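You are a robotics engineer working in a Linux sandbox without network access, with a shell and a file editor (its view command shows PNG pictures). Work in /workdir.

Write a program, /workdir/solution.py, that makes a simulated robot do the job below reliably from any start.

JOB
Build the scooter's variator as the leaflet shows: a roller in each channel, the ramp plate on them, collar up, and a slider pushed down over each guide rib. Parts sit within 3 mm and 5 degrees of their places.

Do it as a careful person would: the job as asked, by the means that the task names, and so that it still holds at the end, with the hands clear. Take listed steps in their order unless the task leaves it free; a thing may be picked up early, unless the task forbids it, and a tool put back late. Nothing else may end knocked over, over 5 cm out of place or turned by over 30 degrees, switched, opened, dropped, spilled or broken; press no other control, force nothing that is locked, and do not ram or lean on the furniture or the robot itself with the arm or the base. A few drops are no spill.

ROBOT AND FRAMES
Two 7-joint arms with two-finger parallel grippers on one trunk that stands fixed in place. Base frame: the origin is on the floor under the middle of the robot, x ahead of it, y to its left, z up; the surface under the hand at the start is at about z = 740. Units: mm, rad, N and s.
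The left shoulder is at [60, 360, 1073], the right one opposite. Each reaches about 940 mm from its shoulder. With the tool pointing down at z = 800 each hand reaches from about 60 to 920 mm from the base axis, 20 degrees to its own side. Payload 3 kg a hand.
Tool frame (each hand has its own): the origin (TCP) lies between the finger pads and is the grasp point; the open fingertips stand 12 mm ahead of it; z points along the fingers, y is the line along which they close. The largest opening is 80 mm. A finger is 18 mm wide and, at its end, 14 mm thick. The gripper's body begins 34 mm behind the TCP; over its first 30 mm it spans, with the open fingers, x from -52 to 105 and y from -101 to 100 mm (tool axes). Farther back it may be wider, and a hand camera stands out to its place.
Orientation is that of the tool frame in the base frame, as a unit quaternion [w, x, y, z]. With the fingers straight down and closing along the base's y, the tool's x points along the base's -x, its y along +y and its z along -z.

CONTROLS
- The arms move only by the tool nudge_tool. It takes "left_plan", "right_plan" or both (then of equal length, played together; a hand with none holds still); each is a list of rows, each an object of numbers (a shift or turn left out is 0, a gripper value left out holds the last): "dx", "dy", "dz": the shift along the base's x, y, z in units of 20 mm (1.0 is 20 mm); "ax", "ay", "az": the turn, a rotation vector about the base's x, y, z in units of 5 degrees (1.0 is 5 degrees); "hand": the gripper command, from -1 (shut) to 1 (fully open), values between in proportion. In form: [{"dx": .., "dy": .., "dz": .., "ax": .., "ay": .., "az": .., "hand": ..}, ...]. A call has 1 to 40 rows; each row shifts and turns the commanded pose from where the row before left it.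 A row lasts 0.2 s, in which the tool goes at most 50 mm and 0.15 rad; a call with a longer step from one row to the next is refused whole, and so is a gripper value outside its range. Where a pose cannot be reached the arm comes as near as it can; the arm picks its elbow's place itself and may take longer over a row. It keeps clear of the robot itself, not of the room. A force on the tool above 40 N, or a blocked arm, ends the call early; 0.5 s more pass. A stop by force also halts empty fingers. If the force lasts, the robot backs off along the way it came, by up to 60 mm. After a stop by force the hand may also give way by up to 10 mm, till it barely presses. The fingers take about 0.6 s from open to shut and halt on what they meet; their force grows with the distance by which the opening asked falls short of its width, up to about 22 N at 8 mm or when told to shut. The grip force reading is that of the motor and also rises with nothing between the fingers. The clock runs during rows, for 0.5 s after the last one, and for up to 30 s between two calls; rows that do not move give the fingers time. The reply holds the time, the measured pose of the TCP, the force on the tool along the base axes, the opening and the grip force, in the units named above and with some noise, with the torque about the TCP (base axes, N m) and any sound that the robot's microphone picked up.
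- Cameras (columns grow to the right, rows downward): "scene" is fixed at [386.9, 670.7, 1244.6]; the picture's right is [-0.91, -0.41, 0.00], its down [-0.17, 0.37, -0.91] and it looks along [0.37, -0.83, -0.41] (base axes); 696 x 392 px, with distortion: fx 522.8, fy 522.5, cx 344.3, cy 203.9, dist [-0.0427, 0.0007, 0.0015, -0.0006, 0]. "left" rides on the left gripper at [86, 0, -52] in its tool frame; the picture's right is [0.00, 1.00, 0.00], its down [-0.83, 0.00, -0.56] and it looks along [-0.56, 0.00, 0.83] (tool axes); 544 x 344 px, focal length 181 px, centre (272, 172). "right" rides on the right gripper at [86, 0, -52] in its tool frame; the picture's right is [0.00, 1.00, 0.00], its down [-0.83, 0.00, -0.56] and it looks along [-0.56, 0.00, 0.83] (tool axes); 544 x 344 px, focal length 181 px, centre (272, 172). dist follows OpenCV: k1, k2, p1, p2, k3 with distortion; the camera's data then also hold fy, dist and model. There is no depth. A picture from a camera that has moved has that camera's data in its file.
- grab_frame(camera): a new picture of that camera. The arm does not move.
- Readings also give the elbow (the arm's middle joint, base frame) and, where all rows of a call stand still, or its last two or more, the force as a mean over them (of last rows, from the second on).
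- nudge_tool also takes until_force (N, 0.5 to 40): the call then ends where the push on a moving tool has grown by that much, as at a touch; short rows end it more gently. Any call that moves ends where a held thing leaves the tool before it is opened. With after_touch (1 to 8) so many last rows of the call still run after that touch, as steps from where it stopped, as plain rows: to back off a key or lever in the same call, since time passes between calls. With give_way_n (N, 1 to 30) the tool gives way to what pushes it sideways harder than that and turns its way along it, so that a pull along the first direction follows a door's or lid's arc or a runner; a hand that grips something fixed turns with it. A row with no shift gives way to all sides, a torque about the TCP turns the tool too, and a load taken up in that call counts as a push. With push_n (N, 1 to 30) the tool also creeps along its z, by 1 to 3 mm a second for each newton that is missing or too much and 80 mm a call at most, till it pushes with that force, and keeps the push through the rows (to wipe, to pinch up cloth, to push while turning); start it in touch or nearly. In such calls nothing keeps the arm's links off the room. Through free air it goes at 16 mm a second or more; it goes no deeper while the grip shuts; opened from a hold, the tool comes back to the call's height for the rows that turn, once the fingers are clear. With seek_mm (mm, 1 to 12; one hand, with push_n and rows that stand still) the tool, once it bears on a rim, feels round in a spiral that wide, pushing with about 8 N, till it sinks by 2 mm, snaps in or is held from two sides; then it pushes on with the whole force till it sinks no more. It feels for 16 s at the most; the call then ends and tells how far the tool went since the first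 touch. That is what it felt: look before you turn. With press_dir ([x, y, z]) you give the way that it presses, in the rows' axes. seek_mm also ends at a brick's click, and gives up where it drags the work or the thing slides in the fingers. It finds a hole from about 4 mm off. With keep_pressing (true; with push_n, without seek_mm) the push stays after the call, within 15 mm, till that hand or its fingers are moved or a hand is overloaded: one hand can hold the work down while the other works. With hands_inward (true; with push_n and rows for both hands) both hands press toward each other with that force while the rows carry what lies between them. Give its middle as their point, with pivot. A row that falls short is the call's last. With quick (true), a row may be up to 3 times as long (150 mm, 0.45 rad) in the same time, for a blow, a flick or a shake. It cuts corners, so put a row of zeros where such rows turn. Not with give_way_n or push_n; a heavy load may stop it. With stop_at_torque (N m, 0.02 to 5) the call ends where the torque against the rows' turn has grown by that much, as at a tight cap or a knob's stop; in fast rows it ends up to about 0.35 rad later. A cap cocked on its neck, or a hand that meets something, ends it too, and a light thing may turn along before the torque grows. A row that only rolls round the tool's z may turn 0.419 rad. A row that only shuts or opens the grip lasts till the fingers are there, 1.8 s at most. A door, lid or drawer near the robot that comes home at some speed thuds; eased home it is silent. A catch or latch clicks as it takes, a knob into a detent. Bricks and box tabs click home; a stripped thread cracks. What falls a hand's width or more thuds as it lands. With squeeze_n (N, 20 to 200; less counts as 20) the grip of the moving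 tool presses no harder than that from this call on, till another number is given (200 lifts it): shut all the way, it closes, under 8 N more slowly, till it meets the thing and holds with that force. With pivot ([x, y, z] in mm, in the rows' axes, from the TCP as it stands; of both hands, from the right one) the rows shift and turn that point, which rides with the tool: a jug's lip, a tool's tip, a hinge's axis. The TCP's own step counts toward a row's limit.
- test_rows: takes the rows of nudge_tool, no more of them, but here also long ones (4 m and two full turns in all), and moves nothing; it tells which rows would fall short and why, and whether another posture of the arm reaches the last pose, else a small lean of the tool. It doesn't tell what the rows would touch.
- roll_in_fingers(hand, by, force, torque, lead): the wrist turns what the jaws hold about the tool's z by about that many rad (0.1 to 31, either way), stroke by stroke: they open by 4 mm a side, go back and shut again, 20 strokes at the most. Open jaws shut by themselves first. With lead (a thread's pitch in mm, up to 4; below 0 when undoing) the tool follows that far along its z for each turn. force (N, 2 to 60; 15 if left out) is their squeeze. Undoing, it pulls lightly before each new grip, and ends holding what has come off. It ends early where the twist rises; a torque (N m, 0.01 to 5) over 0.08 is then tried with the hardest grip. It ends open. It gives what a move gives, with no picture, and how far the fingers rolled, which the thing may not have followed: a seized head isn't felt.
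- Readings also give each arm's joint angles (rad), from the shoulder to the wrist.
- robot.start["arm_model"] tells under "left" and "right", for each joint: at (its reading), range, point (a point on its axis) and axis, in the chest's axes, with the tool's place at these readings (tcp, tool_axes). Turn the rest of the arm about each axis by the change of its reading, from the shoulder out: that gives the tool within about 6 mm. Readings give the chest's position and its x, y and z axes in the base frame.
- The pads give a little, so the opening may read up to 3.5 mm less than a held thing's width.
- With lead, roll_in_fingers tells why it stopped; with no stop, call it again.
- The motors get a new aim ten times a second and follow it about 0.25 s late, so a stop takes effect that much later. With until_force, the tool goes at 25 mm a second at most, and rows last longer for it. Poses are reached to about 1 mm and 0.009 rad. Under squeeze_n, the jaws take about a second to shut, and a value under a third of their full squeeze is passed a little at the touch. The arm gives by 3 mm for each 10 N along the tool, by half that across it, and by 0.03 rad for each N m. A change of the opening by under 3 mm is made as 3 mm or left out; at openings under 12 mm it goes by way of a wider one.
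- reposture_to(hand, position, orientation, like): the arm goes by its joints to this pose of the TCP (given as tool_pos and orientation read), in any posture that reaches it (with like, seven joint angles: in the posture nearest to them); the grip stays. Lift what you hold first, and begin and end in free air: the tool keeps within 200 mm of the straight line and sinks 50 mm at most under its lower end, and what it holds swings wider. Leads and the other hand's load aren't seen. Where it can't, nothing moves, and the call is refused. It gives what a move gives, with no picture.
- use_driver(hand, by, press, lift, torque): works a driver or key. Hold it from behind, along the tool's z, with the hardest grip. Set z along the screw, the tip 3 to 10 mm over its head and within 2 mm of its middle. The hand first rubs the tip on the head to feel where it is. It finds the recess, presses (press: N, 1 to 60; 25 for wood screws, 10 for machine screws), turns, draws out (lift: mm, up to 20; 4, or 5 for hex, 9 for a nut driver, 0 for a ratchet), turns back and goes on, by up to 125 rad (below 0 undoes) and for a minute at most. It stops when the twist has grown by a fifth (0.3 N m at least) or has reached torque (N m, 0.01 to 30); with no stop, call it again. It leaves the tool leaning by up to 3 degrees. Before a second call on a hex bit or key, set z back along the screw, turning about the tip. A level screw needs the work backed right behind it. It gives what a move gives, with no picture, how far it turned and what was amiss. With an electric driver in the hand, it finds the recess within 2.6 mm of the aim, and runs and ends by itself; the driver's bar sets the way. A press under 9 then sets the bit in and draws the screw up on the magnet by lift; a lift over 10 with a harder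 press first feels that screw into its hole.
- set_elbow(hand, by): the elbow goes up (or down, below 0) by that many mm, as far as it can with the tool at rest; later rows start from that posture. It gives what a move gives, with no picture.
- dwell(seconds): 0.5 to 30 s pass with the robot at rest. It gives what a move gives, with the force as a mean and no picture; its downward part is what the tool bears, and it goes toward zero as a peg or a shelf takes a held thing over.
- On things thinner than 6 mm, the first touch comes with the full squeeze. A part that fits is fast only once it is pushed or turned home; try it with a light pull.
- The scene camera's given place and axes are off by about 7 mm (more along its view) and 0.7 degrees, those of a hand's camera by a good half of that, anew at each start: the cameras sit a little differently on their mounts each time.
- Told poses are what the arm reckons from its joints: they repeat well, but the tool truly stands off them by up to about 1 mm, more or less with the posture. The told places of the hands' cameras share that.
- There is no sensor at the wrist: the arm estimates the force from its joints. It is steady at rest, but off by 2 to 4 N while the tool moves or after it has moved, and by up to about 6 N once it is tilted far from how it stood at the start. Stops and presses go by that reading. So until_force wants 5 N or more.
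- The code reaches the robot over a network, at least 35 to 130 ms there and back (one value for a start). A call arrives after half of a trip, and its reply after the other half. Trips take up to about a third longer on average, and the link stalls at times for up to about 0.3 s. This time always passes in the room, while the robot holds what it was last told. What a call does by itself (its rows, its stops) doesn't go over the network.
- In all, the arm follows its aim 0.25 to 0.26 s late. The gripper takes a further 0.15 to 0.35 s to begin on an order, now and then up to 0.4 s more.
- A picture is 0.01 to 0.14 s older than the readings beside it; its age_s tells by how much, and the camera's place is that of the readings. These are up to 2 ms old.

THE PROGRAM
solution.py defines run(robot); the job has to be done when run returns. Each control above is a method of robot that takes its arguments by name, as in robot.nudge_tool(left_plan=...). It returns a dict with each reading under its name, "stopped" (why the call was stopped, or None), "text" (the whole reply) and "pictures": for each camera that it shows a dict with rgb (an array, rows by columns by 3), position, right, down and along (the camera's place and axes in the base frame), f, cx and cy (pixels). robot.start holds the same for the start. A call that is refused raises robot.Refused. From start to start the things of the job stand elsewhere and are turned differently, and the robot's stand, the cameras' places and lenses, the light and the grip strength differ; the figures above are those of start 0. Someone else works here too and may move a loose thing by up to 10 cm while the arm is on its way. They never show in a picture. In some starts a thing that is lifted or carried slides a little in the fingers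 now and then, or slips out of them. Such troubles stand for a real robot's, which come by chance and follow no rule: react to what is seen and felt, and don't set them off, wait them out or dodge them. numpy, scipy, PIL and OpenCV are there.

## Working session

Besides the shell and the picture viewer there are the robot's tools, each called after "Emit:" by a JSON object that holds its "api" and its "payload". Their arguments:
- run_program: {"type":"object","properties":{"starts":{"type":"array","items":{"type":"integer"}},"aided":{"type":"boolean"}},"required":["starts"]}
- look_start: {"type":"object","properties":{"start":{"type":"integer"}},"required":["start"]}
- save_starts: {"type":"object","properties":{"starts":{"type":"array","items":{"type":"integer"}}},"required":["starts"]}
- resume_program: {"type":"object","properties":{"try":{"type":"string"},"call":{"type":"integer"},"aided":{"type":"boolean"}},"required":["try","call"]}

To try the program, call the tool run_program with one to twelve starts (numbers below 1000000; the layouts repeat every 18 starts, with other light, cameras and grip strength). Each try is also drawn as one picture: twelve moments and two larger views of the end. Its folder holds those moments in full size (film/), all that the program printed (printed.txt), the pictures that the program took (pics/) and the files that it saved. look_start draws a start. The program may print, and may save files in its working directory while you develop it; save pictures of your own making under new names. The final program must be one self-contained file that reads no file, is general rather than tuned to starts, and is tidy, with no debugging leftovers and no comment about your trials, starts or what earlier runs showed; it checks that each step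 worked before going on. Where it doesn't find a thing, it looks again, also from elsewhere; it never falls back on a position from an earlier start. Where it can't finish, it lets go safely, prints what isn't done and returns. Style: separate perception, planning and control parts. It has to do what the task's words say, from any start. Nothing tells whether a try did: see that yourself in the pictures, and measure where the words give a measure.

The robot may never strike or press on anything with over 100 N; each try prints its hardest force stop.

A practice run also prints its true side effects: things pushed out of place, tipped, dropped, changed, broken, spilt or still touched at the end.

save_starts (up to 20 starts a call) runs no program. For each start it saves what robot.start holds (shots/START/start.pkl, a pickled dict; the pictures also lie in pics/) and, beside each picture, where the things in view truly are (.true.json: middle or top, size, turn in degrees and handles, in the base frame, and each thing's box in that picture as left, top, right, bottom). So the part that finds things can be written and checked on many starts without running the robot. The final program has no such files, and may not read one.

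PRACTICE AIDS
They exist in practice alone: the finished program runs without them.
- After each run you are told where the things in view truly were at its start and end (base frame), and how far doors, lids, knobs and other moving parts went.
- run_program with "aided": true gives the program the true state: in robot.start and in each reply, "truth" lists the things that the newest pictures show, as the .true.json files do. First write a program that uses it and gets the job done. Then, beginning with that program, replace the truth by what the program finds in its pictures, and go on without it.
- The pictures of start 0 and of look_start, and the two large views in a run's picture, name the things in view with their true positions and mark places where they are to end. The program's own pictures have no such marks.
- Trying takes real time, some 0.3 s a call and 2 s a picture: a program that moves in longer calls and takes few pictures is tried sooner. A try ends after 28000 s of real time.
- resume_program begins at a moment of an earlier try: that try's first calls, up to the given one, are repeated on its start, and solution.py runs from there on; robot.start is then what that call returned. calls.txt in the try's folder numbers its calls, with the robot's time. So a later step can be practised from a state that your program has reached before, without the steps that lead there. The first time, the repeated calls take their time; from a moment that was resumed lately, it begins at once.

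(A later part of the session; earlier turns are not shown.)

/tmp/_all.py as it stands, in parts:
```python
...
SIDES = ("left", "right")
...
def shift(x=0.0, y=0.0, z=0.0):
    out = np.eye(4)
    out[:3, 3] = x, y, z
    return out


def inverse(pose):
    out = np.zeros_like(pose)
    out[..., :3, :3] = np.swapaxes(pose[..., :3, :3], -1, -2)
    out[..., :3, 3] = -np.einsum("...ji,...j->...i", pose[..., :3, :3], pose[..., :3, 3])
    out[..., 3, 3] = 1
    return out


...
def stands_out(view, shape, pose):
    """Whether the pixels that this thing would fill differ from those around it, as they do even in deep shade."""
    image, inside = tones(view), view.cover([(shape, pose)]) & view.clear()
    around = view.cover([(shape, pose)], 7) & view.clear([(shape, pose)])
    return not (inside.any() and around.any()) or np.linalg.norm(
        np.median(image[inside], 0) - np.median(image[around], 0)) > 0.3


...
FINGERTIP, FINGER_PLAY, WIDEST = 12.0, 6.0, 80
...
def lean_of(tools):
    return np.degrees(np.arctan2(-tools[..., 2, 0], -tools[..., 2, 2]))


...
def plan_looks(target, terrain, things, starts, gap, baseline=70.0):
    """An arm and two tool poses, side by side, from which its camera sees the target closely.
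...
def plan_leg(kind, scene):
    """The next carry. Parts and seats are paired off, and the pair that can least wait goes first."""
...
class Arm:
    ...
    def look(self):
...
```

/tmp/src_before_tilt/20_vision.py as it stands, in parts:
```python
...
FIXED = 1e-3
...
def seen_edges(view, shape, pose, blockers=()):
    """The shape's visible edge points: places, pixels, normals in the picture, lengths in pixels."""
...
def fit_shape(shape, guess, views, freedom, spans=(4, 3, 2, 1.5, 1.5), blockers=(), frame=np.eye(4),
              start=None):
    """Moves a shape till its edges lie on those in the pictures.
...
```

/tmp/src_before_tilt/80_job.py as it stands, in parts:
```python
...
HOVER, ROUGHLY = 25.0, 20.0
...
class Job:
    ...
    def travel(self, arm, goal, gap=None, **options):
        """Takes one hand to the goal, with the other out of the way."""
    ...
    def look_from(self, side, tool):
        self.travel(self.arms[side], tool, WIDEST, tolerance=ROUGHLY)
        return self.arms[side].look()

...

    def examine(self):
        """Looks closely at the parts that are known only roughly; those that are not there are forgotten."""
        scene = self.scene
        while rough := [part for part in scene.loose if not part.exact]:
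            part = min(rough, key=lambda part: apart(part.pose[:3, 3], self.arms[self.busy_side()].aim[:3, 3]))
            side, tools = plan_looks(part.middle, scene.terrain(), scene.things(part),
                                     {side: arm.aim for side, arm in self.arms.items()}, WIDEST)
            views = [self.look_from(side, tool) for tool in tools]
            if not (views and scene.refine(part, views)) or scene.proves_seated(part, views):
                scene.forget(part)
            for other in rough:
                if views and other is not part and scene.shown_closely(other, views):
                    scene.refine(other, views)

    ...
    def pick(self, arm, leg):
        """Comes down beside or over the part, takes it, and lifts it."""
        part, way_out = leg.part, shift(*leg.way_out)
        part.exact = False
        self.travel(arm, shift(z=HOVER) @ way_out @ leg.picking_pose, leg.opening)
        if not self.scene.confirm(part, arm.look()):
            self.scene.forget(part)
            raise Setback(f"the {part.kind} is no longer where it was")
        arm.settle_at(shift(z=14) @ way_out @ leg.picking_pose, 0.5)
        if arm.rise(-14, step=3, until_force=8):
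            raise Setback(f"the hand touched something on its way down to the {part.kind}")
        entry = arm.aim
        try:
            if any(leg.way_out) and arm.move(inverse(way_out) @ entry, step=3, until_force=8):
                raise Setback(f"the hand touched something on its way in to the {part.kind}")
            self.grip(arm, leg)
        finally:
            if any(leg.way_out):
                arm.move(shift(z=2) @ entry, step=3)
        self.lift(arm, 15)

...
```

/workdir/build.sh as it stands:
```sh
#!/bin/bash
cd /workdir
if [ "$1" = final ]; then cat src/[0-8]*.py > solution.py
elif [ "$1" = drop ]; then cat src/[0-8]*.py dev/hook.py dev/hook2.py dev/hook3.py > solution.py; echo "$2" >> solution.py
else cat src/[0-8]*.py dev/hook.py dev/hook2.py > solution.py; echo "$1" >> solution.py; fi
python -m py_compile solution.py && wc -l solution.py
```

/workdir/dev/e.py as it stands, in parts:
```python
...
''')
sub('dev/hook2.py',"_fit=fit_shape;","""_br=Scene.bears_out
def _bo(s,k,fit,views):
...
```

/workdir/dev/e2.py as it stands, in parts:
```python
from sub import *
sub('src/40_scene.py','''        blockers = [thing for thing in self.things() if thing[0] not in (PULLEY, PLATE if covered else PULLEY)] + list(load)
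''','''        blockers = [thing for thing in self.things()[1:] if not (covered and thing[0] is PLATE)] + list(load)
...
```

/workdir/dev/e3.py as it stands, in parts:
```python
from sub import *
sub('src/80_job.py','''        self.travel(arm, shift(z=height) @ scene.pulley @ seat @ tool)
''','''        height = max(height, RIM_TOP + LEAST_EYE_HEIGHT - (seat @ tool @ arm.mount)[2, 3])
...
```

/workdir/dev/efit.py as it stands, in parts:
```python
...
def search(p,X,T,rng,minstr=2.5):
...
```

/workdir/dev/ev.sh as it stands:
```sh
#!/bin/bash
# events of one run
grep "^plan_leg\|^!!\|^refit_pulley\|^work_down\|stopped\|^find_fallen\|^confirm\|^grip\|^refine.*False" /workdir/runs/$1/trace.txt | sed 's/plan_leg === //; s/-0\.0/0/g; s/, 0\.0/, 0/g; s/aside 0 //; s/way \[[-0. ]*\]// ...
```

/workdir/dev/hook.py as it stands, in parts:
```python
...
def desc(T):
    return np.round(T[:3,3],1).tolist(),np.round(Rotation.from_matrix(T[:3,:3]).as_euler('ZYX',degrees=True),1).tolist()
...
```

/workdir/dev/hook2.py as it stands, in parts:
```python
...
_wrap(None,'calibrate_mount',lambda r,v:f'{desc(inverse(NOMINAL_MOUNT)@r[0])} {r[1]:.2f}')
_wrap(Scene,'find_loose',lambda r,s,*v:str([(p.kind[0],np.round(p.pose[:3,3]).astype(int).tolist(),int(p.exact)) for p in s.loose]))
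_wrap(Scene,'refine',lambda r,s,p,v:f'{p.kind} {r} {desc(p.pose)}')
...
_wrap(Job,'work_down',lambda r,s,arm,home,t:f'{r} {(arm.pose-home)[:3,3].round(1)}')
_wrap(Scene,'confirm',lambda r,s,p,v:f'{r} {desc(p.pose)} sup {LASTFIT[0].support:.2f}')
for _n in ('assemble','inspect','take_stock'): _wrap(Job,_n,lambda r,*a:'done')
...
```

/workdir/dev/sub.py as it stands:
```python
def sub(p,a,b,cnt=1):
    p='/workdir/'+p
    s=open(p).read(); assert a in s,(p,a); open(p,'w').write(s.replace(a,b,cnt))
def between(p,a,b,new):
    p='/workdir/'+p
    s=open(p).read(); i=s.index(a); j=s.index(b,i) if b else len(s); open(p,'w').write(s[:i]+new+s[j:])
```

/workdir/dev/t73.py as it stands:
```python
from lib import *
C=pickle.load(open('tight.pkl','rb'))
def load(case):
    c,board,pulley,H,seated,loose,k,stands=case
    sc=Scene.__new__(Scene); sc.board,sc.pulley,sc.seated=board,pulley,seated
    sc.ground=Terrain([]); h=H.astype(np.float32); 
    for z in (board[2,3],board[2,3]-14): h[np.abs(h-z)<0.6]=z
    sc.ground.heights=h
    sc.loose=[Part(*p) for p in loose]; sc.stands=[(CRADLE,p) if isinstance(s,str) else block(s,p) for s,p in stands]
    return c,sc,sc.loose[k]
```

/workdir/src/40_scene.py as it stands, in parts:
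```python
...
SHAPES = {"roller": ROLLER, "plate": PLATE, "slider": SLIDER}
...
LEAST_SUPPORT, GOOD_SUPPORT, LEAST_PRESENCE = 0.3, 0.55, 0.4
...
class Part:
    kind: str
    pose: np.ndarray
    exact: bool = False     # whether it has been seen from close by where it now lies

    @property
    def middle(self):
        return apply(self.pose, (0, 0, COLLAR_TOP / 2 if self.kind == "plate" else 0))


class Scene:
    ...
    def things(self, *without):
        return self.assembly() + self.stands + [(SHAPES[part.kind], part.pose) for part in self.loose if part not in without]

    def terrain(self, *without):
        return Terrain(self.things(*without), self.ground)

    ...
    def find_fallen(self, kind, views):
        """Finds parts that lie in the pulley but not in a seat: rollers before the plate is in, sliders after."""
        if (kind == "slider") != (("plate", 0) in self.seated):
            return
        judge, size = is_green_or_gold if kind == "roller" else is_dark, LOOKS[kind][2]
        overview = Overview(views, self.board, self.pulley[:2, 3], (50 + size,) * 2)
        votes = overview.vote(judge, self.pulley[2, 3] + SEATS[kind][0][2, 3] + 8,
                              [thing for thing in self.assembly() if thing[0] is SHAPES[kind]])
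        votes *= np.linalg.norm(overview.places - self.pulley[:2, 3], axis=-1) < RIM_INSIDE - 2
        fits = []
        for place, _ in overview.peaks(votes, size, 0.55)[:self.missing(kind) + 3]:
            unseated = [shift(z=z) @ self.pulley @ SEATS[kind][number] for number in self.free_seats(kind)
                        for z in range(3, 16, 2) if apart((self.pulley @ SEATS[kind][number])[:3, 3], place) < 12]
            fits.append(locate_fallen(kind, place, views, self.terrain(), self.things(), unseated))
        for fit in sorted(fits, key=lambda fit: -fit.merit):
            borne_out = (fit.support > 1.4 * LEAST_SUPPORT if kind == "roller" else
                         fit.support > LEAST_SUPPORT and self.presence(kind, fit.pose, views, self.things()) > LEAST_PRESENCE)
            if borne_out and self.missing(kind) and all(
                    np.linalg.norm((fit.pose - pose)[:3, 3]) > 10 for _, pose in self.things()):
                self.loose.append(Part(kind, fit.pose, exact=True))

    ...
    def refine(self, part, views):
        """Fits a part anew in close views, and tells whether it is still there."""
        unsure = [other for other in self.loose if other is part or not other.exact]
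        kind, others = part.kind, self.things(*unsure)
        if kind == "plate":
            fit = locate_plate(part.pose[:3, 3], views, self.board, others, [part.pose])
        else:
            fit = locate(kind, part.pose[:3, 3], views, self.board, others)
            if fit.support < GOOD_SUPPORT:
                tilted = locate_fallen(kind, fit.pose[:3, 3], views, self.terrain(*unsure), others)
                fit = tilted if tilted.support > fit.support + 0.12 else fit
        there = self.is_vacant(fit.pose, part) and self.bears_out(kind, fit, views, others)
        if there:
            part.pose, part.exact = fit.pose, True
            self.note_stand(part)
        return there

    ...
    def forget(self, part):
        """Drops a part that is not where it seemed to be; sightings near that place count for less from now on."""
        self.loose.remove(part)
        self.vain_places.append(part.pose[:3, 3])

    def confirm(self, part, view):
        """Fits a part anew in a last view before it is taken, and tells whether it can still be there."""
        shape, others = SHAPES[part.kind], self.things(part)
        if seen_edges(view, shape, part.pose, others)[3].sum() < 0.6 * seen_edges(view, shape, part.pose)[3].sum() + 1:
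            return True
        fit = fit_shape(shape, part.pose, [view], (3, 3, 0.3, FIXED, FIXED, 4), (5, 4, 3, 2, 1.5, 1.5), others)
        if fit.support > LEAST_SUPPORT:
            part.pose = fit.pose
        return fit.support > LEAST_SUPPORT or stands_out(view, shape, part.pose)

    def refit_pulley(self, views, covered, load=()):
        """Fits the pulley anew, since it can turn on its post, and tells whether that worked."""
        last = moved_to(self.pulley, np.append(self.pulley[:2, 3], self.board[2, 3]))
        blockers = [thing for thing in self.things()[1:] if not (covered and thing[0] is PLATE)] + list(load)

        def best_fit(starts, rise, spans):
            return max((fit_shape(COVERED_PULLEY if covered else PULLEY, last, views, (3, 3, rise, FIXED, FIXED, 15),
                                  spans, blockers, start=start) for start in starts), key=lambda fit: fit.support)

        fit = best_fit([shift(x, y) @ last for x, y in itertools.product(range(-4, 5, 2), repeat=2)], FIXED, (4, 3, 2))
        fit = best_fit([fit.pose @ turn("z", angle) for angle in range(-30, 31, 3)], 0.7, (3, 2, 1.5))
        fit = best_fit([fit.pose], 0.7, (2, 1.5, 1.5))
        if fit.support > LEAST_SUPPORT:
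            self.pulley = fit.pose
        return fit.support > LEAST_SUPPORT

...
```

```bash
cd /workdir; dev/ev.sh 038_start124 200; grep -n -A14 "^plan_leg" runs/038_start124/trace.txt | head -15 | cut -c1-200
```

```text
refit_pulley True ([769.0, 49.6, 754.3], [57.5, 0, 0]) sup 0.67 (2.6s)
slider left w16 aside -29 from ([868.8, 41.6, 763.4], [-125.7, 0, 0]) seat None cost 9.1 lean -26->-26 target [669.   9. 763.]  (10.7s)
confirm True ([868.6, 41.8, 763.4], [-125.3, 0, 0]) sup 0.36 
grip found ([868.6, 41.8, 763.4], [-125.3, 0, 0]) held ([-3.8, -0.3, 8.5], [103.1, 1.9, 153.6]) plan [-3.7, -0.3, 9.4] 
slider right w17 from ([673.9, 6.9, 761.0], [-111.4, -90.0, 0]) seat None cost 27.0 lean -0->-0 target [616.   9. 761.]  (7.2s)
confirm True ([673.8, 7.7, 761.2], [-111.9, -90.0, 0]) sup 0.82 
grip found ([673.8, 7.7, 761.2], [-111.9, -90.0, 0]) held ([4.3, 0, 9.1], [-90.0, 90.0, 0]) plan [4.5, 0, 8.7] 
slider left w17 from ([616.6, 9.5, 761.3], [59.8, -90.0, 0]) seat None cost 21.2 lean -45->45 target [616.   9. 763.]  (6.6s)
confirm True ([617.2, 8.9, 761.2], [60.0, -90.0, 0]) sup 0.77 
grip found ([617.2, 8.9, 761.2], [60.0, -90.0, 0]) held ([-1.4, 0, 12.0], [0.0, 45.0, 180.0]) plan [-1.0, 0, 11.8] 
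slider left w17 from ([617.1, 8.9, 763.2], [179.9, 0, 0]) seat 2 cost 6.1 lean 7->8 target [787.  16. 811.]  
confirm True ([617.7, 8.8, 763.2], [-178.7, 0, 0]) sup 0.62 
grip found ([617.7, 8.8, 763.2], [-178.7, 0, 0]) held ([0.0, 0, 14.8], [180.0, -7.5, 180.0]) plan [0.6, 0, 14.2] 
refit_pulley True ([769.3, 49.5, 754.2], [57.4, 0, 0]) sup 0.68 (2.0s)
work_down True [ 0.1  0.9 -0.3] 
refit_pulley True ([769.2, 49.5, 754.2], [57.5, 0, 0]) sup 0.75 (3.6s)
45:plan_leg === slider left w16 aside -29 from ([868.8, 41.6, 763.4], [-125.7, -0.0, -0.0]) seat None cost 9.1 lean -26->-26 target [669.   9. 763.] way [ 0. -0. -0.] (10.7s)
46-  #44 t748.4 l n8 d[111.4, -7.6, -48.1]   -> [879.7, 69.4, 814.1] F[1.0, 0.3, 0.8] gap 80.1 0.0 j3 0.5  
47-  #45 t749.9 l n4 d[-0.1, -0.5, -17.7]  {'until_force': 10} -> [879.1, 68.9, 797.7] F[1.6, 1.0, 1.5] gap 80.1 0.0 j3 0.5  
48-  #47 look left [879.1  68.8 797.8] roll 159 lean -26 gap 80.1
49-confirm True ([868.6, 41.8, 763.4], [-125.3, -0.0, -0.0]) sup 0.36 
50-  #48 t752.4 l n4 d[0.1, 0.2, -12.3]  {'until_force': 8} -> [879.5, 69.0, 785.1] F[1.1, 1.2, 1.8] gap 80.1 0.0 j3 0.5  
51-  #49 t754.2 l n6 d[0.0, 0.0, -14.0]  {'until_force': 8} -> [879.9, 69.5, 772.0] F[1.0, 2.0, 4.1] gap 80.1 0.1 j3 0.5  
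52-  #50 t755.9 l n3 d[0.0, 0.0, 0.0] [0.0]  -> [879.5, 68.8, 770.8] F[-0.1, 2.2, 1.2] gap 16.4 38.4 j3 0.5  
53-grip found ([868.6, 41.8, 763.4], [-125.3, -0.0, -0.0]) held ([-3.8, -0.3, 8.5], [103.1, 1.9, 153.6]) plan [-3.7, -0.3, 9.4] 
54-  #51 t757.9 l n7 d[0.0, 0.0, 15.0]  {'until_force': 7} -> [879.8, 69.0, 785.8] F[-0.7, 0.8, 1.2] gap 16.4 38.1 j3 0.5  
55-  #52 t762.6 l n20 d[-210.6, -59.1, 43.3]   -> [669.1, 9.5, 829.6] F[0.5, 1.2, 1.8] gap 16.4 38.6 j3 0.3  
56-  #53 t765.0 l n8 d[0.1, 0.4, -41.9]  {'until_force': 10} -> [668.9, 10.3, 787.4] F[1.6, 0.6, 2.1] gap 16.4 38.0 j3 0.2  
57-  #54 t766.2 l n3 d[0.3, -0.4, -6.7]  {'until_force': 8} -> [669.1, 10.6, 780.5] F[1.1, 0.6, 1.9] gap 16.4 37.9 j3 0.2  
58-  #55 t767.1 l n2 d[0.1, -0.4, 0.1]  {'until_force': 8} -> [669.6, 9.7, 780.4] F[0.7, 1.2, 1.0] gap 16.4 37.7 j3 0.2  
59-  #56 t769.7 l n10 d[0.0, 0.0, -8.0]  {'until_force': 6} -> [669.2, 9.5, 772.9] F[0.6, 1.4, 1.9] gap 16.4 38.4 j3 0.2  
```

```bash
cd /workdir/dev; cat > t75.py <<'EOF'
from t73 import *
for j in (28,31,32,33,5,16,23):
    c,sc,part=load(C[j]); sc.loose=[part]+[p for p in sc.loose if p.kind!=part.kind]
    l=plan_leg(part.kind,sc); print(j,desc(part.pose),l.side,'w%.0f cost %.1f lean %.0f->%.0f'%(l.width,l.cost,lean_of(l.picking_pose),lean_of(l.target@l.grasp)),desc(l.target),inverse(l.grasp)[:3,3].round(1),flush=True)
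EOF
timeout 500 python -u t75.py; ./ev.sh 035_start117 200 | tail -42
```

```text
28 ([668.3, -47.18, 761.06], [150.0, -0.0, 90.0]) right w18 cost 31.7 lean -37->53 ([616.23, 30.11, 763.34], [90.0, 0.0, 0.0]) [-0.  0. 11.]
31 ([776.22, 38.2, 760.98], [135.0, -0.0, 90.0]) right w18 cost 32.9 lean -37->53 ([616.29, -10.78, 763.25], [90.0, 0.0, 0.0]) [-0.  0. 11.]
32 ([669.69, 70.0, 761.08], [90.0, 0.0, 90.0]) left w18 cost 31.4 lean -37->52 ([616.29, -10.78, 763.25], [90.0, 0.0, 180.0]) [-0.  0. 11.]
33 ([668.47, 30.08, 760.9], [135.0, 0.0, 90.0]) left w18 cost 31.4 lean -37->53 ([616.29, -10.78, 763.25], [90.0, 0.0, 0.0]) [-0.  0. 11.]
5 ([675.64, 27.51, 761.93], [105.0, -0.0, 90.0]) right w18 cost 31.7 lean -37->53 ([616.55, -9.25, 764.25], [90.0, 0.0, 0.0]) [-0.  0. 11.]
16 ([752.74, -50.78, 763.56], [129.1, -0.0, -0.0]) right w14 cost 3.6 lean -36->-36 ([668.6, 19.59, 762.88], [129.1, -0.0, -0.0]) [0.  0.  8.7]
23 ([669.33, 27.47, 763.01], [126.2, -0.0, -180.0]) left w12 cost 3.9 lean -44->-44 ([668.55, -10.03, 761.81], [126.2, -0.0, -180.0]) [ 0.  -0.   8.4]
slider left w17 from ([676.8, 25.8, 764.0], [-30.4, 0, 0]) seat 0 cost 6.6 lean -0->0 target [788.  33. 810.]  
confirm True ([677.0, 25.6, 764.0], [-31.3, 0, 0]) sup 0.74 
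grip found ([677.0, 25.6, 764.0], [-31.3, 0, 0]) held ([-0.7, 0, 14.1], [0.0, 0, 180.0]) plan [0, 0, 14.2] 
refit_pulley True ([769.4, 0.7, 754.3], [60.4, 0, 0]) sup 0.75 (1.9s)
work_down True [0.7 0.2 0.4] 
slider right w17 from ([618.1, -255.1, 764.2], [-174.8, 0, 0]) seat 2 cost 6.6 lean -8->-8 target [789. -32. 810.]  
confirm True ([620.9, -255.8, 764.3], [-174.7, 0, 0]) sup 0.44 
grip found ([620.9, -255.8, 764.3], [-174.7, 0, 0]) held ([0, 0, 15.0], [0.0, -7.5, 180.0]) plan [-0.6, 0, 14.2] 
refit_pulley True ([768.6, 0.1, 752.3], [59.7, 0, 0]) sup 0.66 (2.0s)
  #280 t506.9 r n9 d[0.0, 0, -11.0]  {'until_force': 8} -> [786.5, -30.1, 845.4] F[-0.5, -0.6, 2.0] gap 16.1 28.3 j3 0.5 stopped in row 6 (right hand):  
!! assemble the slider did not go over its rib
refit_pulley True ([768.4, 0.3, 752.6], [60.0, 0, 0]) sup 0.74 (2.2s)
refit_pulley True ([768.7, -0.2, 753.0], [60.1, 0, 0]) sup 0.76 (3.9s)
slider right w17 from ([616.7, -256.2, 762.2], [-175.2, 0, 0]) seat 2 cost 5.7 lean -0->-0 target [788. -33. 809.]  
confirm True ([616.4, -256.2, 762.2], [-175.0, 0, 0]) sup 0.71 
grip found ([616.4, -256.2, 762.2], [-175.0, 0, 0]) held ([-0.2, 0, 13.2], [0.0, 0, 180.0]) plan [0, 0, 13.0] 
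refit_pulley True ([768.5, 0.4, 752.5], [60.2, 0, 0]) sup 0.71 (1.9s)
work_down True [ 0.3 -0.2  0.1] 
slider right w17 from ([700.1, -160.3, 764.4], [7.4, 0, 0]) seat 1 cost 5.0 lean 0->0 target [730.   0. 809.]  
confirm True ([702.9, -160.8, 764.4], [7.8, 0, 0]) sup 0.33 
grip found ([702.9, -160.8, 764.4], [7.8, 0, 0]) held ([-0.3, 0, 13.3], [180.0, 0, 180.0]) plan [0, 0, 13.0] 
refit_pulley True ([768.9, -0.1, 753.2], [60.3, 0, 0]) sup 0.61 (2.3s)
  #360 t677.1 r n17 d[0.0, 0, -15.0]  {'until_force': 12} -> [731.7, -0.4, 833.0] F[0.2, -1.9, 2.2] gap 16.1 28.1 j3 0.6 stopped in row 10 (right hand):  
work_down False [ 1.6 -0.1 10. ] 
!! assemble the slider did not go down its rib
refit_pulley True ([769.0, -0.4, 753.1], [60.2, 0, 0]) sup 0.66 (2.3s)
refit_pulley True ([769.0, -0.5, 753.2], [60.3, 0, 0]) sup 0.73 (3.8s)
slider right w17 from ([699.8, -159.9, 764.3], [8.0, 0, 0]) seat 1 cost 5.0 lean 0->0 target [731.  -1. 809.]  
confirm True ([701.1, -160.8, 764.3], [8.0, 0, 0]) sup 0.35 
grip found ([701.1, -160.8, 764.3], [8.0, 0, 0]) held ([0.0, 0, 13.9], [180.0, 0, 180.0]) plan [0, 0, 13.0] 
refit_pulley True ([768.9, -0.6, 752.8], [60.2, 0, 0]) sup 0.66 (2.1s)
  #431 t841.2 r n17 d[0.0, 0, -15.0]  {'until_force': 12} -> [729.9, -0.5, 832.9] F[1.4, -1.6, 3.1] gap 16.1 27.9 j3 0.9 stopped in row 12 (right hand):  
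work_down False [ 0.3 -0.5  9.9] 
!! assemble the slider did not go down its rib
refit_pulley True ([769.2, -0.2, 753.1], [61.6, 0, 0]) sup 0.63 (2.4s)
refit_pulley True ([769.1, -0.2, 753.2], [61.5, 0, 0]) sup 0.73 (4.4s)
slider right w17 from ([697.5, -161.6, 762.0], [7.9, 0, 0]) seat 1 cost 5.0 lean 0->0 target [731.  -1. 809.]  
confirm True ([697.4, -162.0, 762.1], [7.6, 0, 0]) sup 0.73 
grip found ([697.4, -162.0, 762.1], [7.6, 0, 0]) held ([0.6, 0, 13.1], [180.0, 0, 180.0]) plan [0, 0, 13.0] 
refit_pulley True ([769.2, -0.2, 753.0], [61.6, 0, 0]) sup 0.65 (2.3s)
work_down True [-0.3 -0.1  0.1] 
refit_pulley True ([769.0, -0.2, 753.3], [61.4, 0, 0]) sup 0.74 (4.3s)
```

```bash
cd /workdir; grep -v "^  #.*[lr] n[0-9]" runs/035_start119/trace.txt | sed -n '1,200p' | grep -B14 -A6 "does not sit" | cut -c1-190 | head -40; grep "refine roller" runs/035_start119/trace.txt | head -6
```

```text
refit_pulley True ([768.9, -50.4, 754.7], [59.7, 0.0, -0.0]) sup 0.52 (1.6s)
aim_at_seat in hand ([-2.1, -0.3, 13.8], [-1.4, 0.0, 0.2]) vs [-3.0, -0.0, 15.0] sup 0.73 (1.7s)
  #99 look left [785.4 -41.2 847.8] roll 30 lean 25 gap 18.9
fit_in_seat roller 5 ([0.0, 0.0, 0.0], [0.0, 0.0, 0.0]) sup 0.00 len 0 col 0.00 
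  #102 look left [783.5  31.7 831.1] roll 75 lean -25 gap 79.6
  #105 look left [ 720.6 -106.1  830.5] roll -150 lean -25 gap 79.6
refit_pulley True ([768.9, -50.5, 754.3], [59.6, -0.0, -0.0]) sup 0.60 (2.6s)
fit_in_seat plate 0 ([0.4, 0.4, 2.5], [2.7, 0.8, 0.2]) sup 0.32 len 596 col 0.06 
fit_in_seat roller 0 ([0.5, 0.6, -0.1], [-1.0, -0.0, -0.8]) sup 0.39 len 116 col 0.00 
fit_in_seat roller 1 ([-0.2, 0.9, -0.1], [0.2, 0.0, -3.3]) sup 0.13 len 31 col 0.00 
fit_in_seat roller 2 ([-0.0, 0.7, -0.1], [1.5, 0.0, -2.3]) sup 0.13 len 32 col 0.00 
fit_in_seat roller 3 ([0.3, -0.7, -0.1], [-0.1, 0.0, 1.0]) sup 0.34 len 106 col 0.00 
fit_in_seat roller 4 ([-0.1, -1.1, -0.0], [1.7, -0.0, 2.8]) sup 0.15 len 37 col 0.00 
inspect done (3.2s)
!! assemble the roller does not sit in its place
  #109 look left [712.1 -23.2 831.1] roll 180 lean -25 gap 79.6
  #112 look left [712.6 -77.9 831.7] roll 180 lean -25 gap 79.6
refit_pulley True ([768.8, -50.6, 754.4], [59.6, -0.0, -0.0]) sup 0.62 (2.9s)
fit_in_seat plate 0 ([0.4, 0.5, 2.0], [-1.9, 0.3, 0.2]) sup 0.32 len 578 col 0.06 
fit_in_seat roller 0 ([0.3, 0.7, -0.1], [0.9, 0.0, -1.2]) sup 0.51 len 134 col 0.00 
fit_in_seat roller 1 ([-0.1, -0.6, -0.1], [-1.7, 0.0, 2.5]) sup 0.15 len 33 col 0.00 
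refine roller True ([798.6, 154.2, 768.3], [90.2, 0.0, 0.0]) (1.7s)
refine roller True ([798.7, 99.2, 768.4], [89.8, -0.0, 0.0]) (2.0s)
refine roller True ([718.8, 154.4, 768.4], [90.1, 0.0, 0.0]) 
refine roller True ([718.5, 99.1, 768.1], [90.7, -0.0, -0.0]) 
refine roller True ([718.6, 44.2, 768.8], [91.0, 0.0, 0.0]) (2.0s)
refine roller True ([799.1, 44.9, 768.5], [90.2, -0.0, -0.0]) 
```

```bash
cd /workdir; cat > dev/t76.py <<'EOF'
import glob,re,numpy as np,collections
# shift found by the last look, by whether the picking arm is the one that examined the part
R=collections.defaultdict(list)
for d in sorted(glob.glob('/workdir/runs/03[2345]*/trace.txt')):
    side=None; seen=[]; cur=None
    for l in open(d):
        m=re.match(r'  #\d+ look (\w+)',l)
        if m: side=m[1]
        m=re.match(r'refine (\w+) True \(\[(.*?)\]',l)
        if m: seen.append((np.array(eval(m[2])),side))
        m=re.match(r'plan_leg === (\w+) (\w+) .*?from \(\[(.*?)\].*seat (\w+)',l)
        if m:
            p=np.array(eval(m[3])); s=[x for x in seen if np.linalg.norm(x[0]-p)<.2]
            cur=dict(kind=m[1],same=bool(s) and s[-1][1]==m[2],p=p,bad=0,shift=None) if m[4]!='None' else None
            if cur: R[cur['kind'],cur['same']].append(cur)
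        m=re.match(r'confirm True \(\[(.*?)\]',l)
        if m and cur: cur['shift']=np.linalg.norm(np.array(eval(m[1]))-cur['p'])
        if cur and l.startswith('!! assemble') and ('did not' in l or 'does not' in l): cur['bad']=1; print(d[14:26],cur['kind'],cur['same'],cur['shift'],l.strip()[12:])
for k,v in sorted(R.items()):
    s=[c['shift'] for c in v if c['shift'] is not None]; print(k,len(v),'bad',sum(c['bad'] for c in v),'shift',np.percentile(s,[50,90,100]).round(1))
EOF
python dev/t76.py
```

```text
032_start49/ slider False 1.3892443989449454 the slider did not go down its rib
034_start108 slider True 0.37416573867742225 the slider did not go over its rib
034_start108 slider True 0.28284271247460296 the slider did not go over its rib
035_start117 slider False 2.887905815638687 the slider did not go over its rib
035_start117 slider False 2.8442925306655336 the slider did not go down its rib
035_start117 slider False 1.5811388300842488 the slider did not go down its rib
035_start119 roller True 0.4582575694955843 the roller does not sit in its place
035_start124 slider False 1.1661903789690133 the slider did not go down its rib
('plate', True) 32 bad 0 shift [0.3 0.5 1. ]
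('roller', False) 72 bad 0 shift [0.8 1.8 2.4]
('roller', True) 109 bad 1 shift [0.5 0.9 1.7]
('slider', False) 46 bad 5 shift [0.8 1.5 2.9]
('slider', True) 50 bad 2 shift [0.4 0.9 1.5]
```

```bash
cd /workdir; grep -B22 "#99 look" runs/035_start119/trace.txt | cut -c1-200; grep -B12 "did not go over" runs/034_start108/trace.txt | grep "in hand\|stopped\|confirm\|grip" | cut -c1-220; grep -h "^aim_at_seat" runs/03[45]*/trace.txt | python -c "
import sys,re,numpy as np
A=[]
for l in sys.stdin:
    m=re.search(r'in hand \((\[.*?\]), (\[.*?\])\) vs (\[.*?\]) sup (\S+)',l); a,r,b=(np.array(eval(m[i])) for i in (1,2,3)); A.append(np.r_[a-b,r,float(m[4])])
A=np.array(A); print(len(A)); print(np.percentile(A,[0,2,10,50,90,98,100],axis=0).round(1))"
```

```text
  #82 look left [8.169e+02 1.000e-01 8.361e+02] roll -20 lean 24 gap 80.0
   bears_out roller True sup 0.58 ([799.1, 44.9, 768.5], [90.2, -0.0, -0.0])
refine roller True ([799.1, 44.9, 768.5], [90.2, -0.0, -0.0]) 
take_stock done (26.3s)
plan_leg === roller left w14 aside 0 from ([799.1, 44.9, 768.5], [90.2, -0.0, -0.0]) seat 5 cost 12.0 lean 10->25 target [793. -37. 806.] way [0. 0. 0.] (3.0s)
  #83 t156.6 l n16 d[-17.8, 50.8, -28.5] [20.0]  -> [799.5, 51.1, 807.5] F[-0.5, 0.7, 0.0] gap 19.9 0.1 j3 0.6  
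  #85 look left [799.5  51.  807.7] roll -90 lean 10 gap 19.9
confirm True ([798.7, 45.0, 768.7], [87.4, -0.0, -0.0]) sup 0.84 
  #86 t158.9 l n3 d[-0.6, -0.1, -10.7]  {'until_force': 8} -> [798.9, 50.5, 796.8] F[-0.5, 1.1, -0.2] gap 19.9 0.1 j3 0.6  
  #87 t160.7 l n6 d[0.0, 0.0, -14.0]  {'until_force': 8} -> [798.4, 50.4, 782.9] F[-1.0, 1.2, -0.2] gap 19.9 0.0 j3 0.6  
  #88 t162.2 l n3 d[0.0, 0.0, 0.0] [0.0]  -> [798.4, 50.5, 782.9] F[-0.8, 1.2, -0.2] gap 12.7 38.8 j3 0.6  
grip found ([798.7, 45.0, 768.7], [87.4, -0.0, -0.0]) held ([-3.0, -0.0, 15.0], [180.0, 0.0, 180.0]) plan [-3.5, -0.0, 15.0] 
  #89 t164.2 l n7 d[0.0, 0.0, 15.0]  {'until_force': 7} -> [798.8, 50.9, 798.1] F[-0.9, 0.1, -0.3] gap 12.7 38.9 j3 0.6  
  #90 t170.0 l n25 d[-13.6, -92.0, 46.5]   -> [785.6, -41.0, 844.9] F[-0.9, 0.9, -1.2] gap 12.7 39.2 j3 0.0  
  #91 t171.2 l n2 d[-0.4, -0.1, -5.1]  {'until_force': 10} -> [784.4, -41.4, 839.4] F[-1.7, 0.9, -0.3] gap 12.7 39.0 j3 0.0  
  #93 look left [784.6 -41.3 839.4] roll 30 lean 25 gap 12.7
refit_pulley True ([768.9, -50.4, 754.7], [59.7, 0.0, -0.0]) sup 0.52 (1.6s)
aim_at_seat in hand ([-2.1, -0.3, 13.8], [-1.4, 0.0, 0.2]) vs [-3.0, -0.0, 15.0] sup 0.73 (1.7s)
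  #94 t175.4 l n4 d[0.7, 0.2, -16.7]  {'until_force': 8} -> [785.3, -41.2, 822.1] F[-0.9, 1.5, 0.2] gap 12.7 38.8 j3 0.0  
  #95 t177.3 l n7 d[0.0, 0.0, -5.0]  {'until_force': 8} -> [785.4, -41.6, 818.9] F[-0.9, 1.6, 1.9] gap 12.7 39.1 j3 0.0  
  #96 t178.9 l n3 d[0.0, 0.0, 0.0] [19.2]  -> [785.4, -41.7, 818.1] F[-0.9, 0.9, -0.6] gap 18.9 0.1 j3 0.0  
  #97 t180.9 l n7 d[0.0, 0.0, 30.0]   -> [785.4, -41.2, 848.0] F[-0.6, -0.6, -1.5] gap 18.9 0.0 j3 0.1  
  #99 look left [785.4 -41.2 847.8] roll 30 lean 25 gap 18.9
grip found ([859.5, -116.7, 762.6], [3.8, -0.0, 0.0]) held ([-5.3, -0.0, 12.9], [0.0, -15.0, 180.0]) plan [-5.1, -0.0, 12.9] 
aim_at_seat in hand ([-5.8, -0.1, 13.5], [-0.3, 0.7, -0.1]) vs [-5.3, -0.0, 12.9] sup 0.65 (1.6s)
  #356 t676.0 r n9 d[0.0, 0.0, -11.0]  {'until_force': 8} -> [782.5, -84.0, 843.2] F[-0.2, 2.3, 1.1] gap 16.4 33.3 j3 0.4 stopped in row 7 (right hand): the force on the tool changed by as much as was asked 
grip found ([860.6, -116.7, 762.1], [3.7, -0.0, 0.0]) held ([-5.5, -0.0, 13.4], [0.0, -15.0, 180.0]) plan [-5.1, -0.0, 12.9] 
aim_at_seat in hand ([-5.7, 0.0, 12.6], [0.8, 1.2, 0.3]) vs [-5.5, -0.0, 13.4] sup 0.56 (1.8s)
  #415 t804.1 r n9 d[0.0, 0.0, -11.0]  {'until_force': 8} -> [783.1, -83.5, 842.8] F[-2.2, 2.0, 0.7] gap 16.4 33.8 j3 0.5 stopped in row 8 (right hand): the force on the tool changed by as much as was asked 
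176
[[-3.2 -0.4 -2.4 -1.6 -2.2 -3.4  0.2]
 [-2.5 -0.3 -1.8 -1.4 -1.2 -1.6  0.4]
 [-1.7 -0.1 -1.2 -0.9 -0.3 -0.6  0.5]
 [-0.2  0.  -0.1  0.   0.   0.2  0.7]
 [ 0.9  0.2  1.   0.8  0.9  1.   0.8]
 [ 2.   0.3  1.7  1.1  2.4  1.7  1. ]
 [ 2.7  0.5  2.8  1.6 22.9  2.   1. ]]
```

```bash
cd /workdir; grep -n "^plan_leg === slider" runs/034_start108/trace.txt | cut -c1-220; awk '/#349 /,/#360 /' runs/034_start108/trace.txt | cut -c1-180;  awk '/#410 /,/#417 /' runs/034_start108/trace.txt | cut -c1-180; cat runs/034_start108/printed.txt
```

```text
372:plan_leg === slider left w17 aside 0 from ([676.5, 13.9, 763.4], [-152.3, 0.0, 0.0]) seat 1 cost 8.7 lean -15->-15 target [730. -48. 810.] way [0. 0. 0.] 
397:plan_leg === slider right w17 aside 0 from ([859.3, -117.0, 762.5], [3.7, -0.0, 0.0]) seat 2 cost 8.4 lean -15->-15 target [786. -84. 810.] way [0. 0. 0.] 
460:plan_leg === slider right w17 aside 0 from ([860.8, -116.7, 761.9], [4.1, -0.0, 0.0]) seat 2 cost 8.4 lean -15->-15 target [786. -83. 810.] way [0. 0. 0.] 
522:plan_leg === slider right w17 aside 0 from ([859.6, -116.6, 762.3], [3.4, -0.0, 0.0]) seat 2 cost 8.4 lean -15->-15 target [786. -83. 810.] way [0. 0. 0.] 
547:plan_leg === slider left w12 aside 0 from ([762.3, 83.7, 763.1], [178.9, 0.0, -0.0]) seat None cost 10.2 lean -0->-0 target [616. -10. 762.] way [0. 0. 0.] (6.6s)
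570:plan_leg === slider right w17 aside 0 from ([615.3, -10.6, 763.2], [120.6, -0.0, -0.0]) seat 0 cost 6.1 lean 8->8 target [788. -16. 810.] way [0. 0. 0.] 
  #349 t663.0 r n6 d[0.0, 0.0, -14.0]  {'until_force': 8} -> [861.2, -116.7, 776.4] F[-0.2, 2.0, -1.9] gap 23.2 0.1 j3 0.5  
  #350 t664.5 r n3 d[0.0, 0.0, 0.0] [0.0]  -> [861.3, -116.7, 776.4] F[-0.2, 2.1, -1.8] gap 16.4 33.8 j3 0.5  
grip found ([859.5, -116.7, 762.6], [3.8, -0.0, 0.0]) held ([-5.3, -0.0, 12.9], [0.0, -15.0, 180.0]) plan [-5.1, -0.0, 12.9] 
  #351 t666.5 r n7 d[0.0, 0.0, 15.0]  {'until_force': 7} -> [861.3, -116.5, 791.1] F[-0.1, 2.4, -2.3] gap 16.4 34.1 j3 0.5  
  #352 t670.1 r n15 d[-74.1, 31.1, 67.7]   -> [787.0, -85.6, 858.9] F[-1.6, 1.6, -1.2] gap 16.4 34.4 j3 0.4  
  #354 look right [787.2 -85.8 859.1] roll 118 lean -15 gap 16.4
refit_pulley True ([768.0, -48.9, 753.1], [51.3, -0.0, 0.0]) sup 0.66 
aim_at_seat in hand ([-5.8, -0.1, 13.5], [-0.3, 0.7, -0.1]) vs [-5.3, -0.0, 12.9] sup 0.65 (1.6s)
  #355 t674.1 r n4 d[-5.4, 1.7, -13.8]  {'until_force': 8} -> [781.5, -84.1, 845.6] F[-1.0, 2.5, -1.1] gap 16.4 34.0 j3 0.4  
  #356 t676.0 r n9 d[0.0, 0.0, -11.0]  {'until_force': 8} -> [782.5, -84.0, 843.2] F[-0.2, 2.3, 1.1] gap 16.4 33.3 j3 0.4 stopped in row 7 (right hand): the force on the tool chang
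!! assemble the slider did not go over its rib
  #357 t677.5 r n5 d[0.0, 0.0, 3.0]   -> [781.4, -83.6, 845.8] F[-0.6, 1.9, -1.5] gap 16.4 33.8 j3 0.4  
  #358 t679.9 r n9 d[0.0, 0.0, 22.0]  {'until_force': 7} -> [781.2, -84.1, 867.6] F[-0.8, 1.8, -0.4] gap 16.4 33.5 j3 0.4  
  #360 look right [781.2 -84.1 867.5] roll 111 lean -15 gap 16.4
  #410 t794.2 r n7 d[0.0, 0.0, 15.0]  {'until_force': 7} -> [862.5, -117.1, 791.5] F[0.4, 1.0, -1.2] gap 16.4 34.3 j3 0.7  
  #411 t797.9 r n15 d[-75.3, 32.0, 68.0]   -> [786.7, -85.3, 859.7] F[-0.7, 0.8, -2.0] gap 16.4 33.9 j3 0.5  
  #413 look right [786.7 -85.3 859.7] roll 118 lean -15 gap 16.4
refit_pulley True ([767.9, -48.8, 753.5], [51.7, -0.0, 0.0]) sup 0.73 (1.7s)
aim_at_seat in hand ([-5.7, 0.0, 12.6], [0.8, 1.2, 0.3]) vs [-5.5, -0.0, 13.4] sup 0.56 (1.8s)
  #414 t802.0 r n4 d[-4.9, 1.5, -13.6]  {'until_force': 8} -> [782.0, -83.7, 845.8] F[-2.2, 2.6, -1.0] gap 16.4 34.1 j3 0.5  
  #415 t804.1 r n9 d[0.0, 0.0, -11.0]  {'until_force': 8} -> [783.1, -83.5, 842.8] F[-2.2, 2.0, 0.7] gap 16.4 33.8 j3 0.5 stopped in row 8 (right hand): the force on the tool chang
!! assemble the slider did not go over its rib
  #416 t805.6 r n5 d[0.0, 0.0, 3.0]   -> [781.8, -83.4, 845.0] F[-1.8, 1.2, -1.0] gap 16.4 33.8 j3 0.5  
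  #417 t808.0 r n9 d[0.0, 0.0, 22.0]  {'until_force': 7} -> [782.0, -83.6, 868.0] F[-1.4, 0.6, -0.9] gap 16.4 33.3 j3 0.5  
Setback: the plate slipped out of the fingers.
Setback: the slider did not go over its rib.
Setback: the slider did not go over its rib.
The variator is built.
calls 540 real 965 cpu 133
```

```bash
cd /workdir; grep -n "exact" src/*.py dev/hook*.py dev/lib.py | cut -c1-170; python - <<'EOF'
import sys; sys.path.insert(0,'dev')
from sub import *
S='src/40_scene.py'; J='src/80_job.py'
sub(S,'    exact: bool = False     # whether it has been seen from close by where it now lies','    seen_by: str = None     # the hand that has seen it from close by where it now lies')
sub(S,'Part(kind, fit.pose, exact=True)','Part(kind, fit.pose, views[0].side)')
sub(S,'not other.exact]','not other.seen_by]')
sub(S,'part.pose, part.exact = fit.pose, True','part.pose, part.seen_by = fit.pose, views[0].side')
between(S,'    def confirm(self','    def refit_pulley','''    def confirm(self, part, views):
        """Fits a part anew in the last views before it is taken, and tells whether it can still be there."""
        shape, others = SHAPES[part.kind], self.things(part)
        views = [view for view in views if seen_edges(view, shape, part.pose, others)[3].sum()
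                 > 0.6 * seen_edges(view, shape, part.pose)[3].sum()]
        if not views:
            return True
        fit = fit_shape(shape, part.pose, views, (3, 3, 2 if len(views) > 1 else 0.3, FIXED, FIXED, 4),
                        (5, 4, 3, 2, 1.5, 1.5), others)
        if fit.support > LEAST_SUPPORT:
            part.pose = fit.pose
        return fit.support > LEAST_SUPPORT or stands_out(views[0], shape, part.pose)

''')
sub(J,'''    def examine(self):''','''    def close_views(self, part, sides):
        """Two views of a part from close by, with whichever of these hands is best placed."""
        side, tools = plan_looks(part.middle, self.scene.terrain(), self.scene.things(part),
                                 {side: self.arms[side].aim for side in sides}, WIDEST)
        return [self.look_from(side, tool) for tool in tools]

    def examine(self):''')
sub(J,'if not part.exact]','if not part.seen_by]')
between(J,'            side, tools = plan_looks(part.middle, scene.terrain()','            if not (views and','''            views = self.close_views(part, SIDES)
''')
between(J,'        """Comes down beside or over the part','            self.scene.forget(part)','''        """Comes down beside or over the part, takes it, and lifts it.

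        The two arms disagree by a millimetre or two, so a hand goes only by what its own camera has seen.
        """
        part, way_out = leg.part, shift(*leg.way_out)
        seen_by, part.seen_by = part.seen_by, None
        if seen_by != arm.side:
            self.scene.confirm(part, self.close_views(part, [arm.side]))
        self.travel(arm, shift(z=HOVER) @ way_out @ leg.picking_pose, leg.opening)
        if not self.scene.confirm(part, [arm.look()]):
''')
sub('dev/hook.py' if 'p.exact' in open('dev/hook.py').read() else 'dev/hook2.py','p.exact','p.seen_by',1)
sub('dev/hook2.py','int(p.exact)','p.seen_by')
sub('dev/hook2.py',"lambda r,s,p,v:f'{r} {desc(p.pose)} sup","lambda r,s,p,v:f'{r} x{len(v)} {desc(p.pose)} sup")
EOF
grep -n "exact" src/*.py dev/hook*.py | cut -c1-150; sed -n '/^class View/,/^def /p;/^def seen_edges/,/^def /p' src/20_vision.py
```

```text
src/40_scene.py:157:    exact: bool = False     # whether it has been seen from close by where it now lies
src/40_scene.py:271:                self.loose.append(Part(kind, fit.pose, exact=True))
src/40_scene.py:280:        unsure = [other for other in self.loose if other is part or not other.exact]
src/40_scene.py:291:            part.pose, part.exact = fit.pose, True
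src/70_control.py:102:        """Comes to the goal, and hunts about it till it is that exact along the closing line."""
src/80_job.py:92:        while rough := [part for part in scene.loose if not part.exact]:
src/80_job.py:121:        part.exact = False
dev/hook2.py:17:    return dict(board=sc.board,pulley=sc.pulley,loose=[(p.kind,p.pose,p.exact) for p in sc.loose],seated=sc.seated,stands=[('c' if s is CRADLE else s.corn
dev/hook2.py:25:_wrap(Scene,'find_loose',lambda r,s,*v:str([(p.kind[0],np.round(p.pose[:3,3]).astype(int).tolist(),int(p.exact)) for p in s.loose]))
src/70_control.py:102:        """Comes to the goal, and hunts about it till it is that exact along the closing line."""
class View:
    """A picture of a hand camera, with the tool's pose and the opening at that moment."""

    def __init__(self, picture, tool, gap, mount, side=None):
        self.side, self.rgb = side, np.asarray(picture["rgb"])
        self.smooth = cv2.GaussianBlur(self.rgb.astype(np.float32), (0, 0), 0.6)
        self.light = cv2.GaussianBlur((self.rgb.astype(np.float32) / 100) ** GAMMA, (0, 0), 0.6)
        self.focal, self.centre = picture["f"], np.array([picture["cx"], picture["cy"]])
        self.tool, self.gap, self.mount = tool, gap, mount
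        self.fingers = finger_shape(gap)

    @property
    def camera(self):
        return self.tool @ self.mount

    @property
    def eye(self):
        return self.camera[:3, 3]

    def project(self, points):
        local = apply(inverse(self.camera), points)
        return self.centre + self.focal * local[..., :2] / np.maximum(local[..., 2:], 1e-3)

    def rays(self, pixels):
        flat = (np.asarray(pixels, float) - self.centre) / self.focal
        return np.concatenate([flat, np.ones_like(flat[..., :1])], -1) @ self.camera[:3, :3].T

    def on_level(self, pixels, z):
        """Where the rays through these pixels meet the height z."""
        rays = self.rays(pixels)
        return self.eye + rays * (z - self.eye[2]) / np.minimum(rays[..., 2:], -1e-6)

    def inside(self, pixels, border=3):
        return ((pixels[..., 0] > border) & (pixels[..., 0] < self.rgb.shape[1] - border)
                & (pixels[..., 1] > border) & (pixels[..., 1] < HAND_ROW))

    def hidden(self, points, blockers):
        """Which points lie outside the picture, or behind the fingers or a (shape, pose) of blockers."""
        out = ~self.inside(self.project(points))
        for shape, pose in [(self.fingers, self.tool), *blockers]:
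            back = inverse(pose)
            out |= shape.blocks(apply(back, points), apply(back, self.eye), skin=-0.6)
        return out

    def cover(self, things, grow=0):
        """The pixels that these (shape, pose) pairs fill."""
        mask = np.zeros(self.rgb.shape[:2], np.uint8)
        for shape, pose in things:
            for corners in shape.corners:
                corners = apply(pose, corners)
                if ((corners - self.eye) @ self.camera[:3, 2]).min() > 5:
                    outline = cv2.convexHull(np.int32((self.project(corners) - 0.5) * 16))
                    cv2.fillConvexPoly(mask, outline, 1, shift=4)
        return cv2.dilate(mask, np.ones((2 * grow + 1,) * 2, np.uint8)) > 0

    def clear(self, things=(), grow=2):
        """The pixels that show neither the hand nor these things."""
        mask = ~self.cover([(self.fingers, self.tool), *things], grow)
        mask[HAND_ROW:] = False
        return mask


def sample(image, pixels, interpolation=cv2.INTER_LINEAR):
def seen_edges(view, shape, pose, blockers=()):
    """The shape's visible edge points: places, pixels, normals in the picture, lengths in pixels."""
    eye = apply(inverse(pose), view.eye)
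    points, directions, lengths = shape.edges(eye)
    places = apply(pose, points)
    if blockers is None:
        keep = view.inside(view.project(places))
    else:
        keep = ~shape.blocks(points, eye) & ~view.hidden(places, blockers)
    places, directions = places[keep], directions[keep] @ pose[:3, :3].T
    pixels = view.project(places)
    along = (view.project(places + 0.05 * directions) - pixels) / 0.05
    return places, pixels, unit(along[:, ::-1] * [-1, 1]), lengths[keep] * np.linalg.norm(along, axis=1)


def edge_profiles(view, pixels, normals, span):
```

```bash
cd /workdir; ./build.sh "MOST_IN_A_ROW=8"
```

```text
2153 solution.py
```

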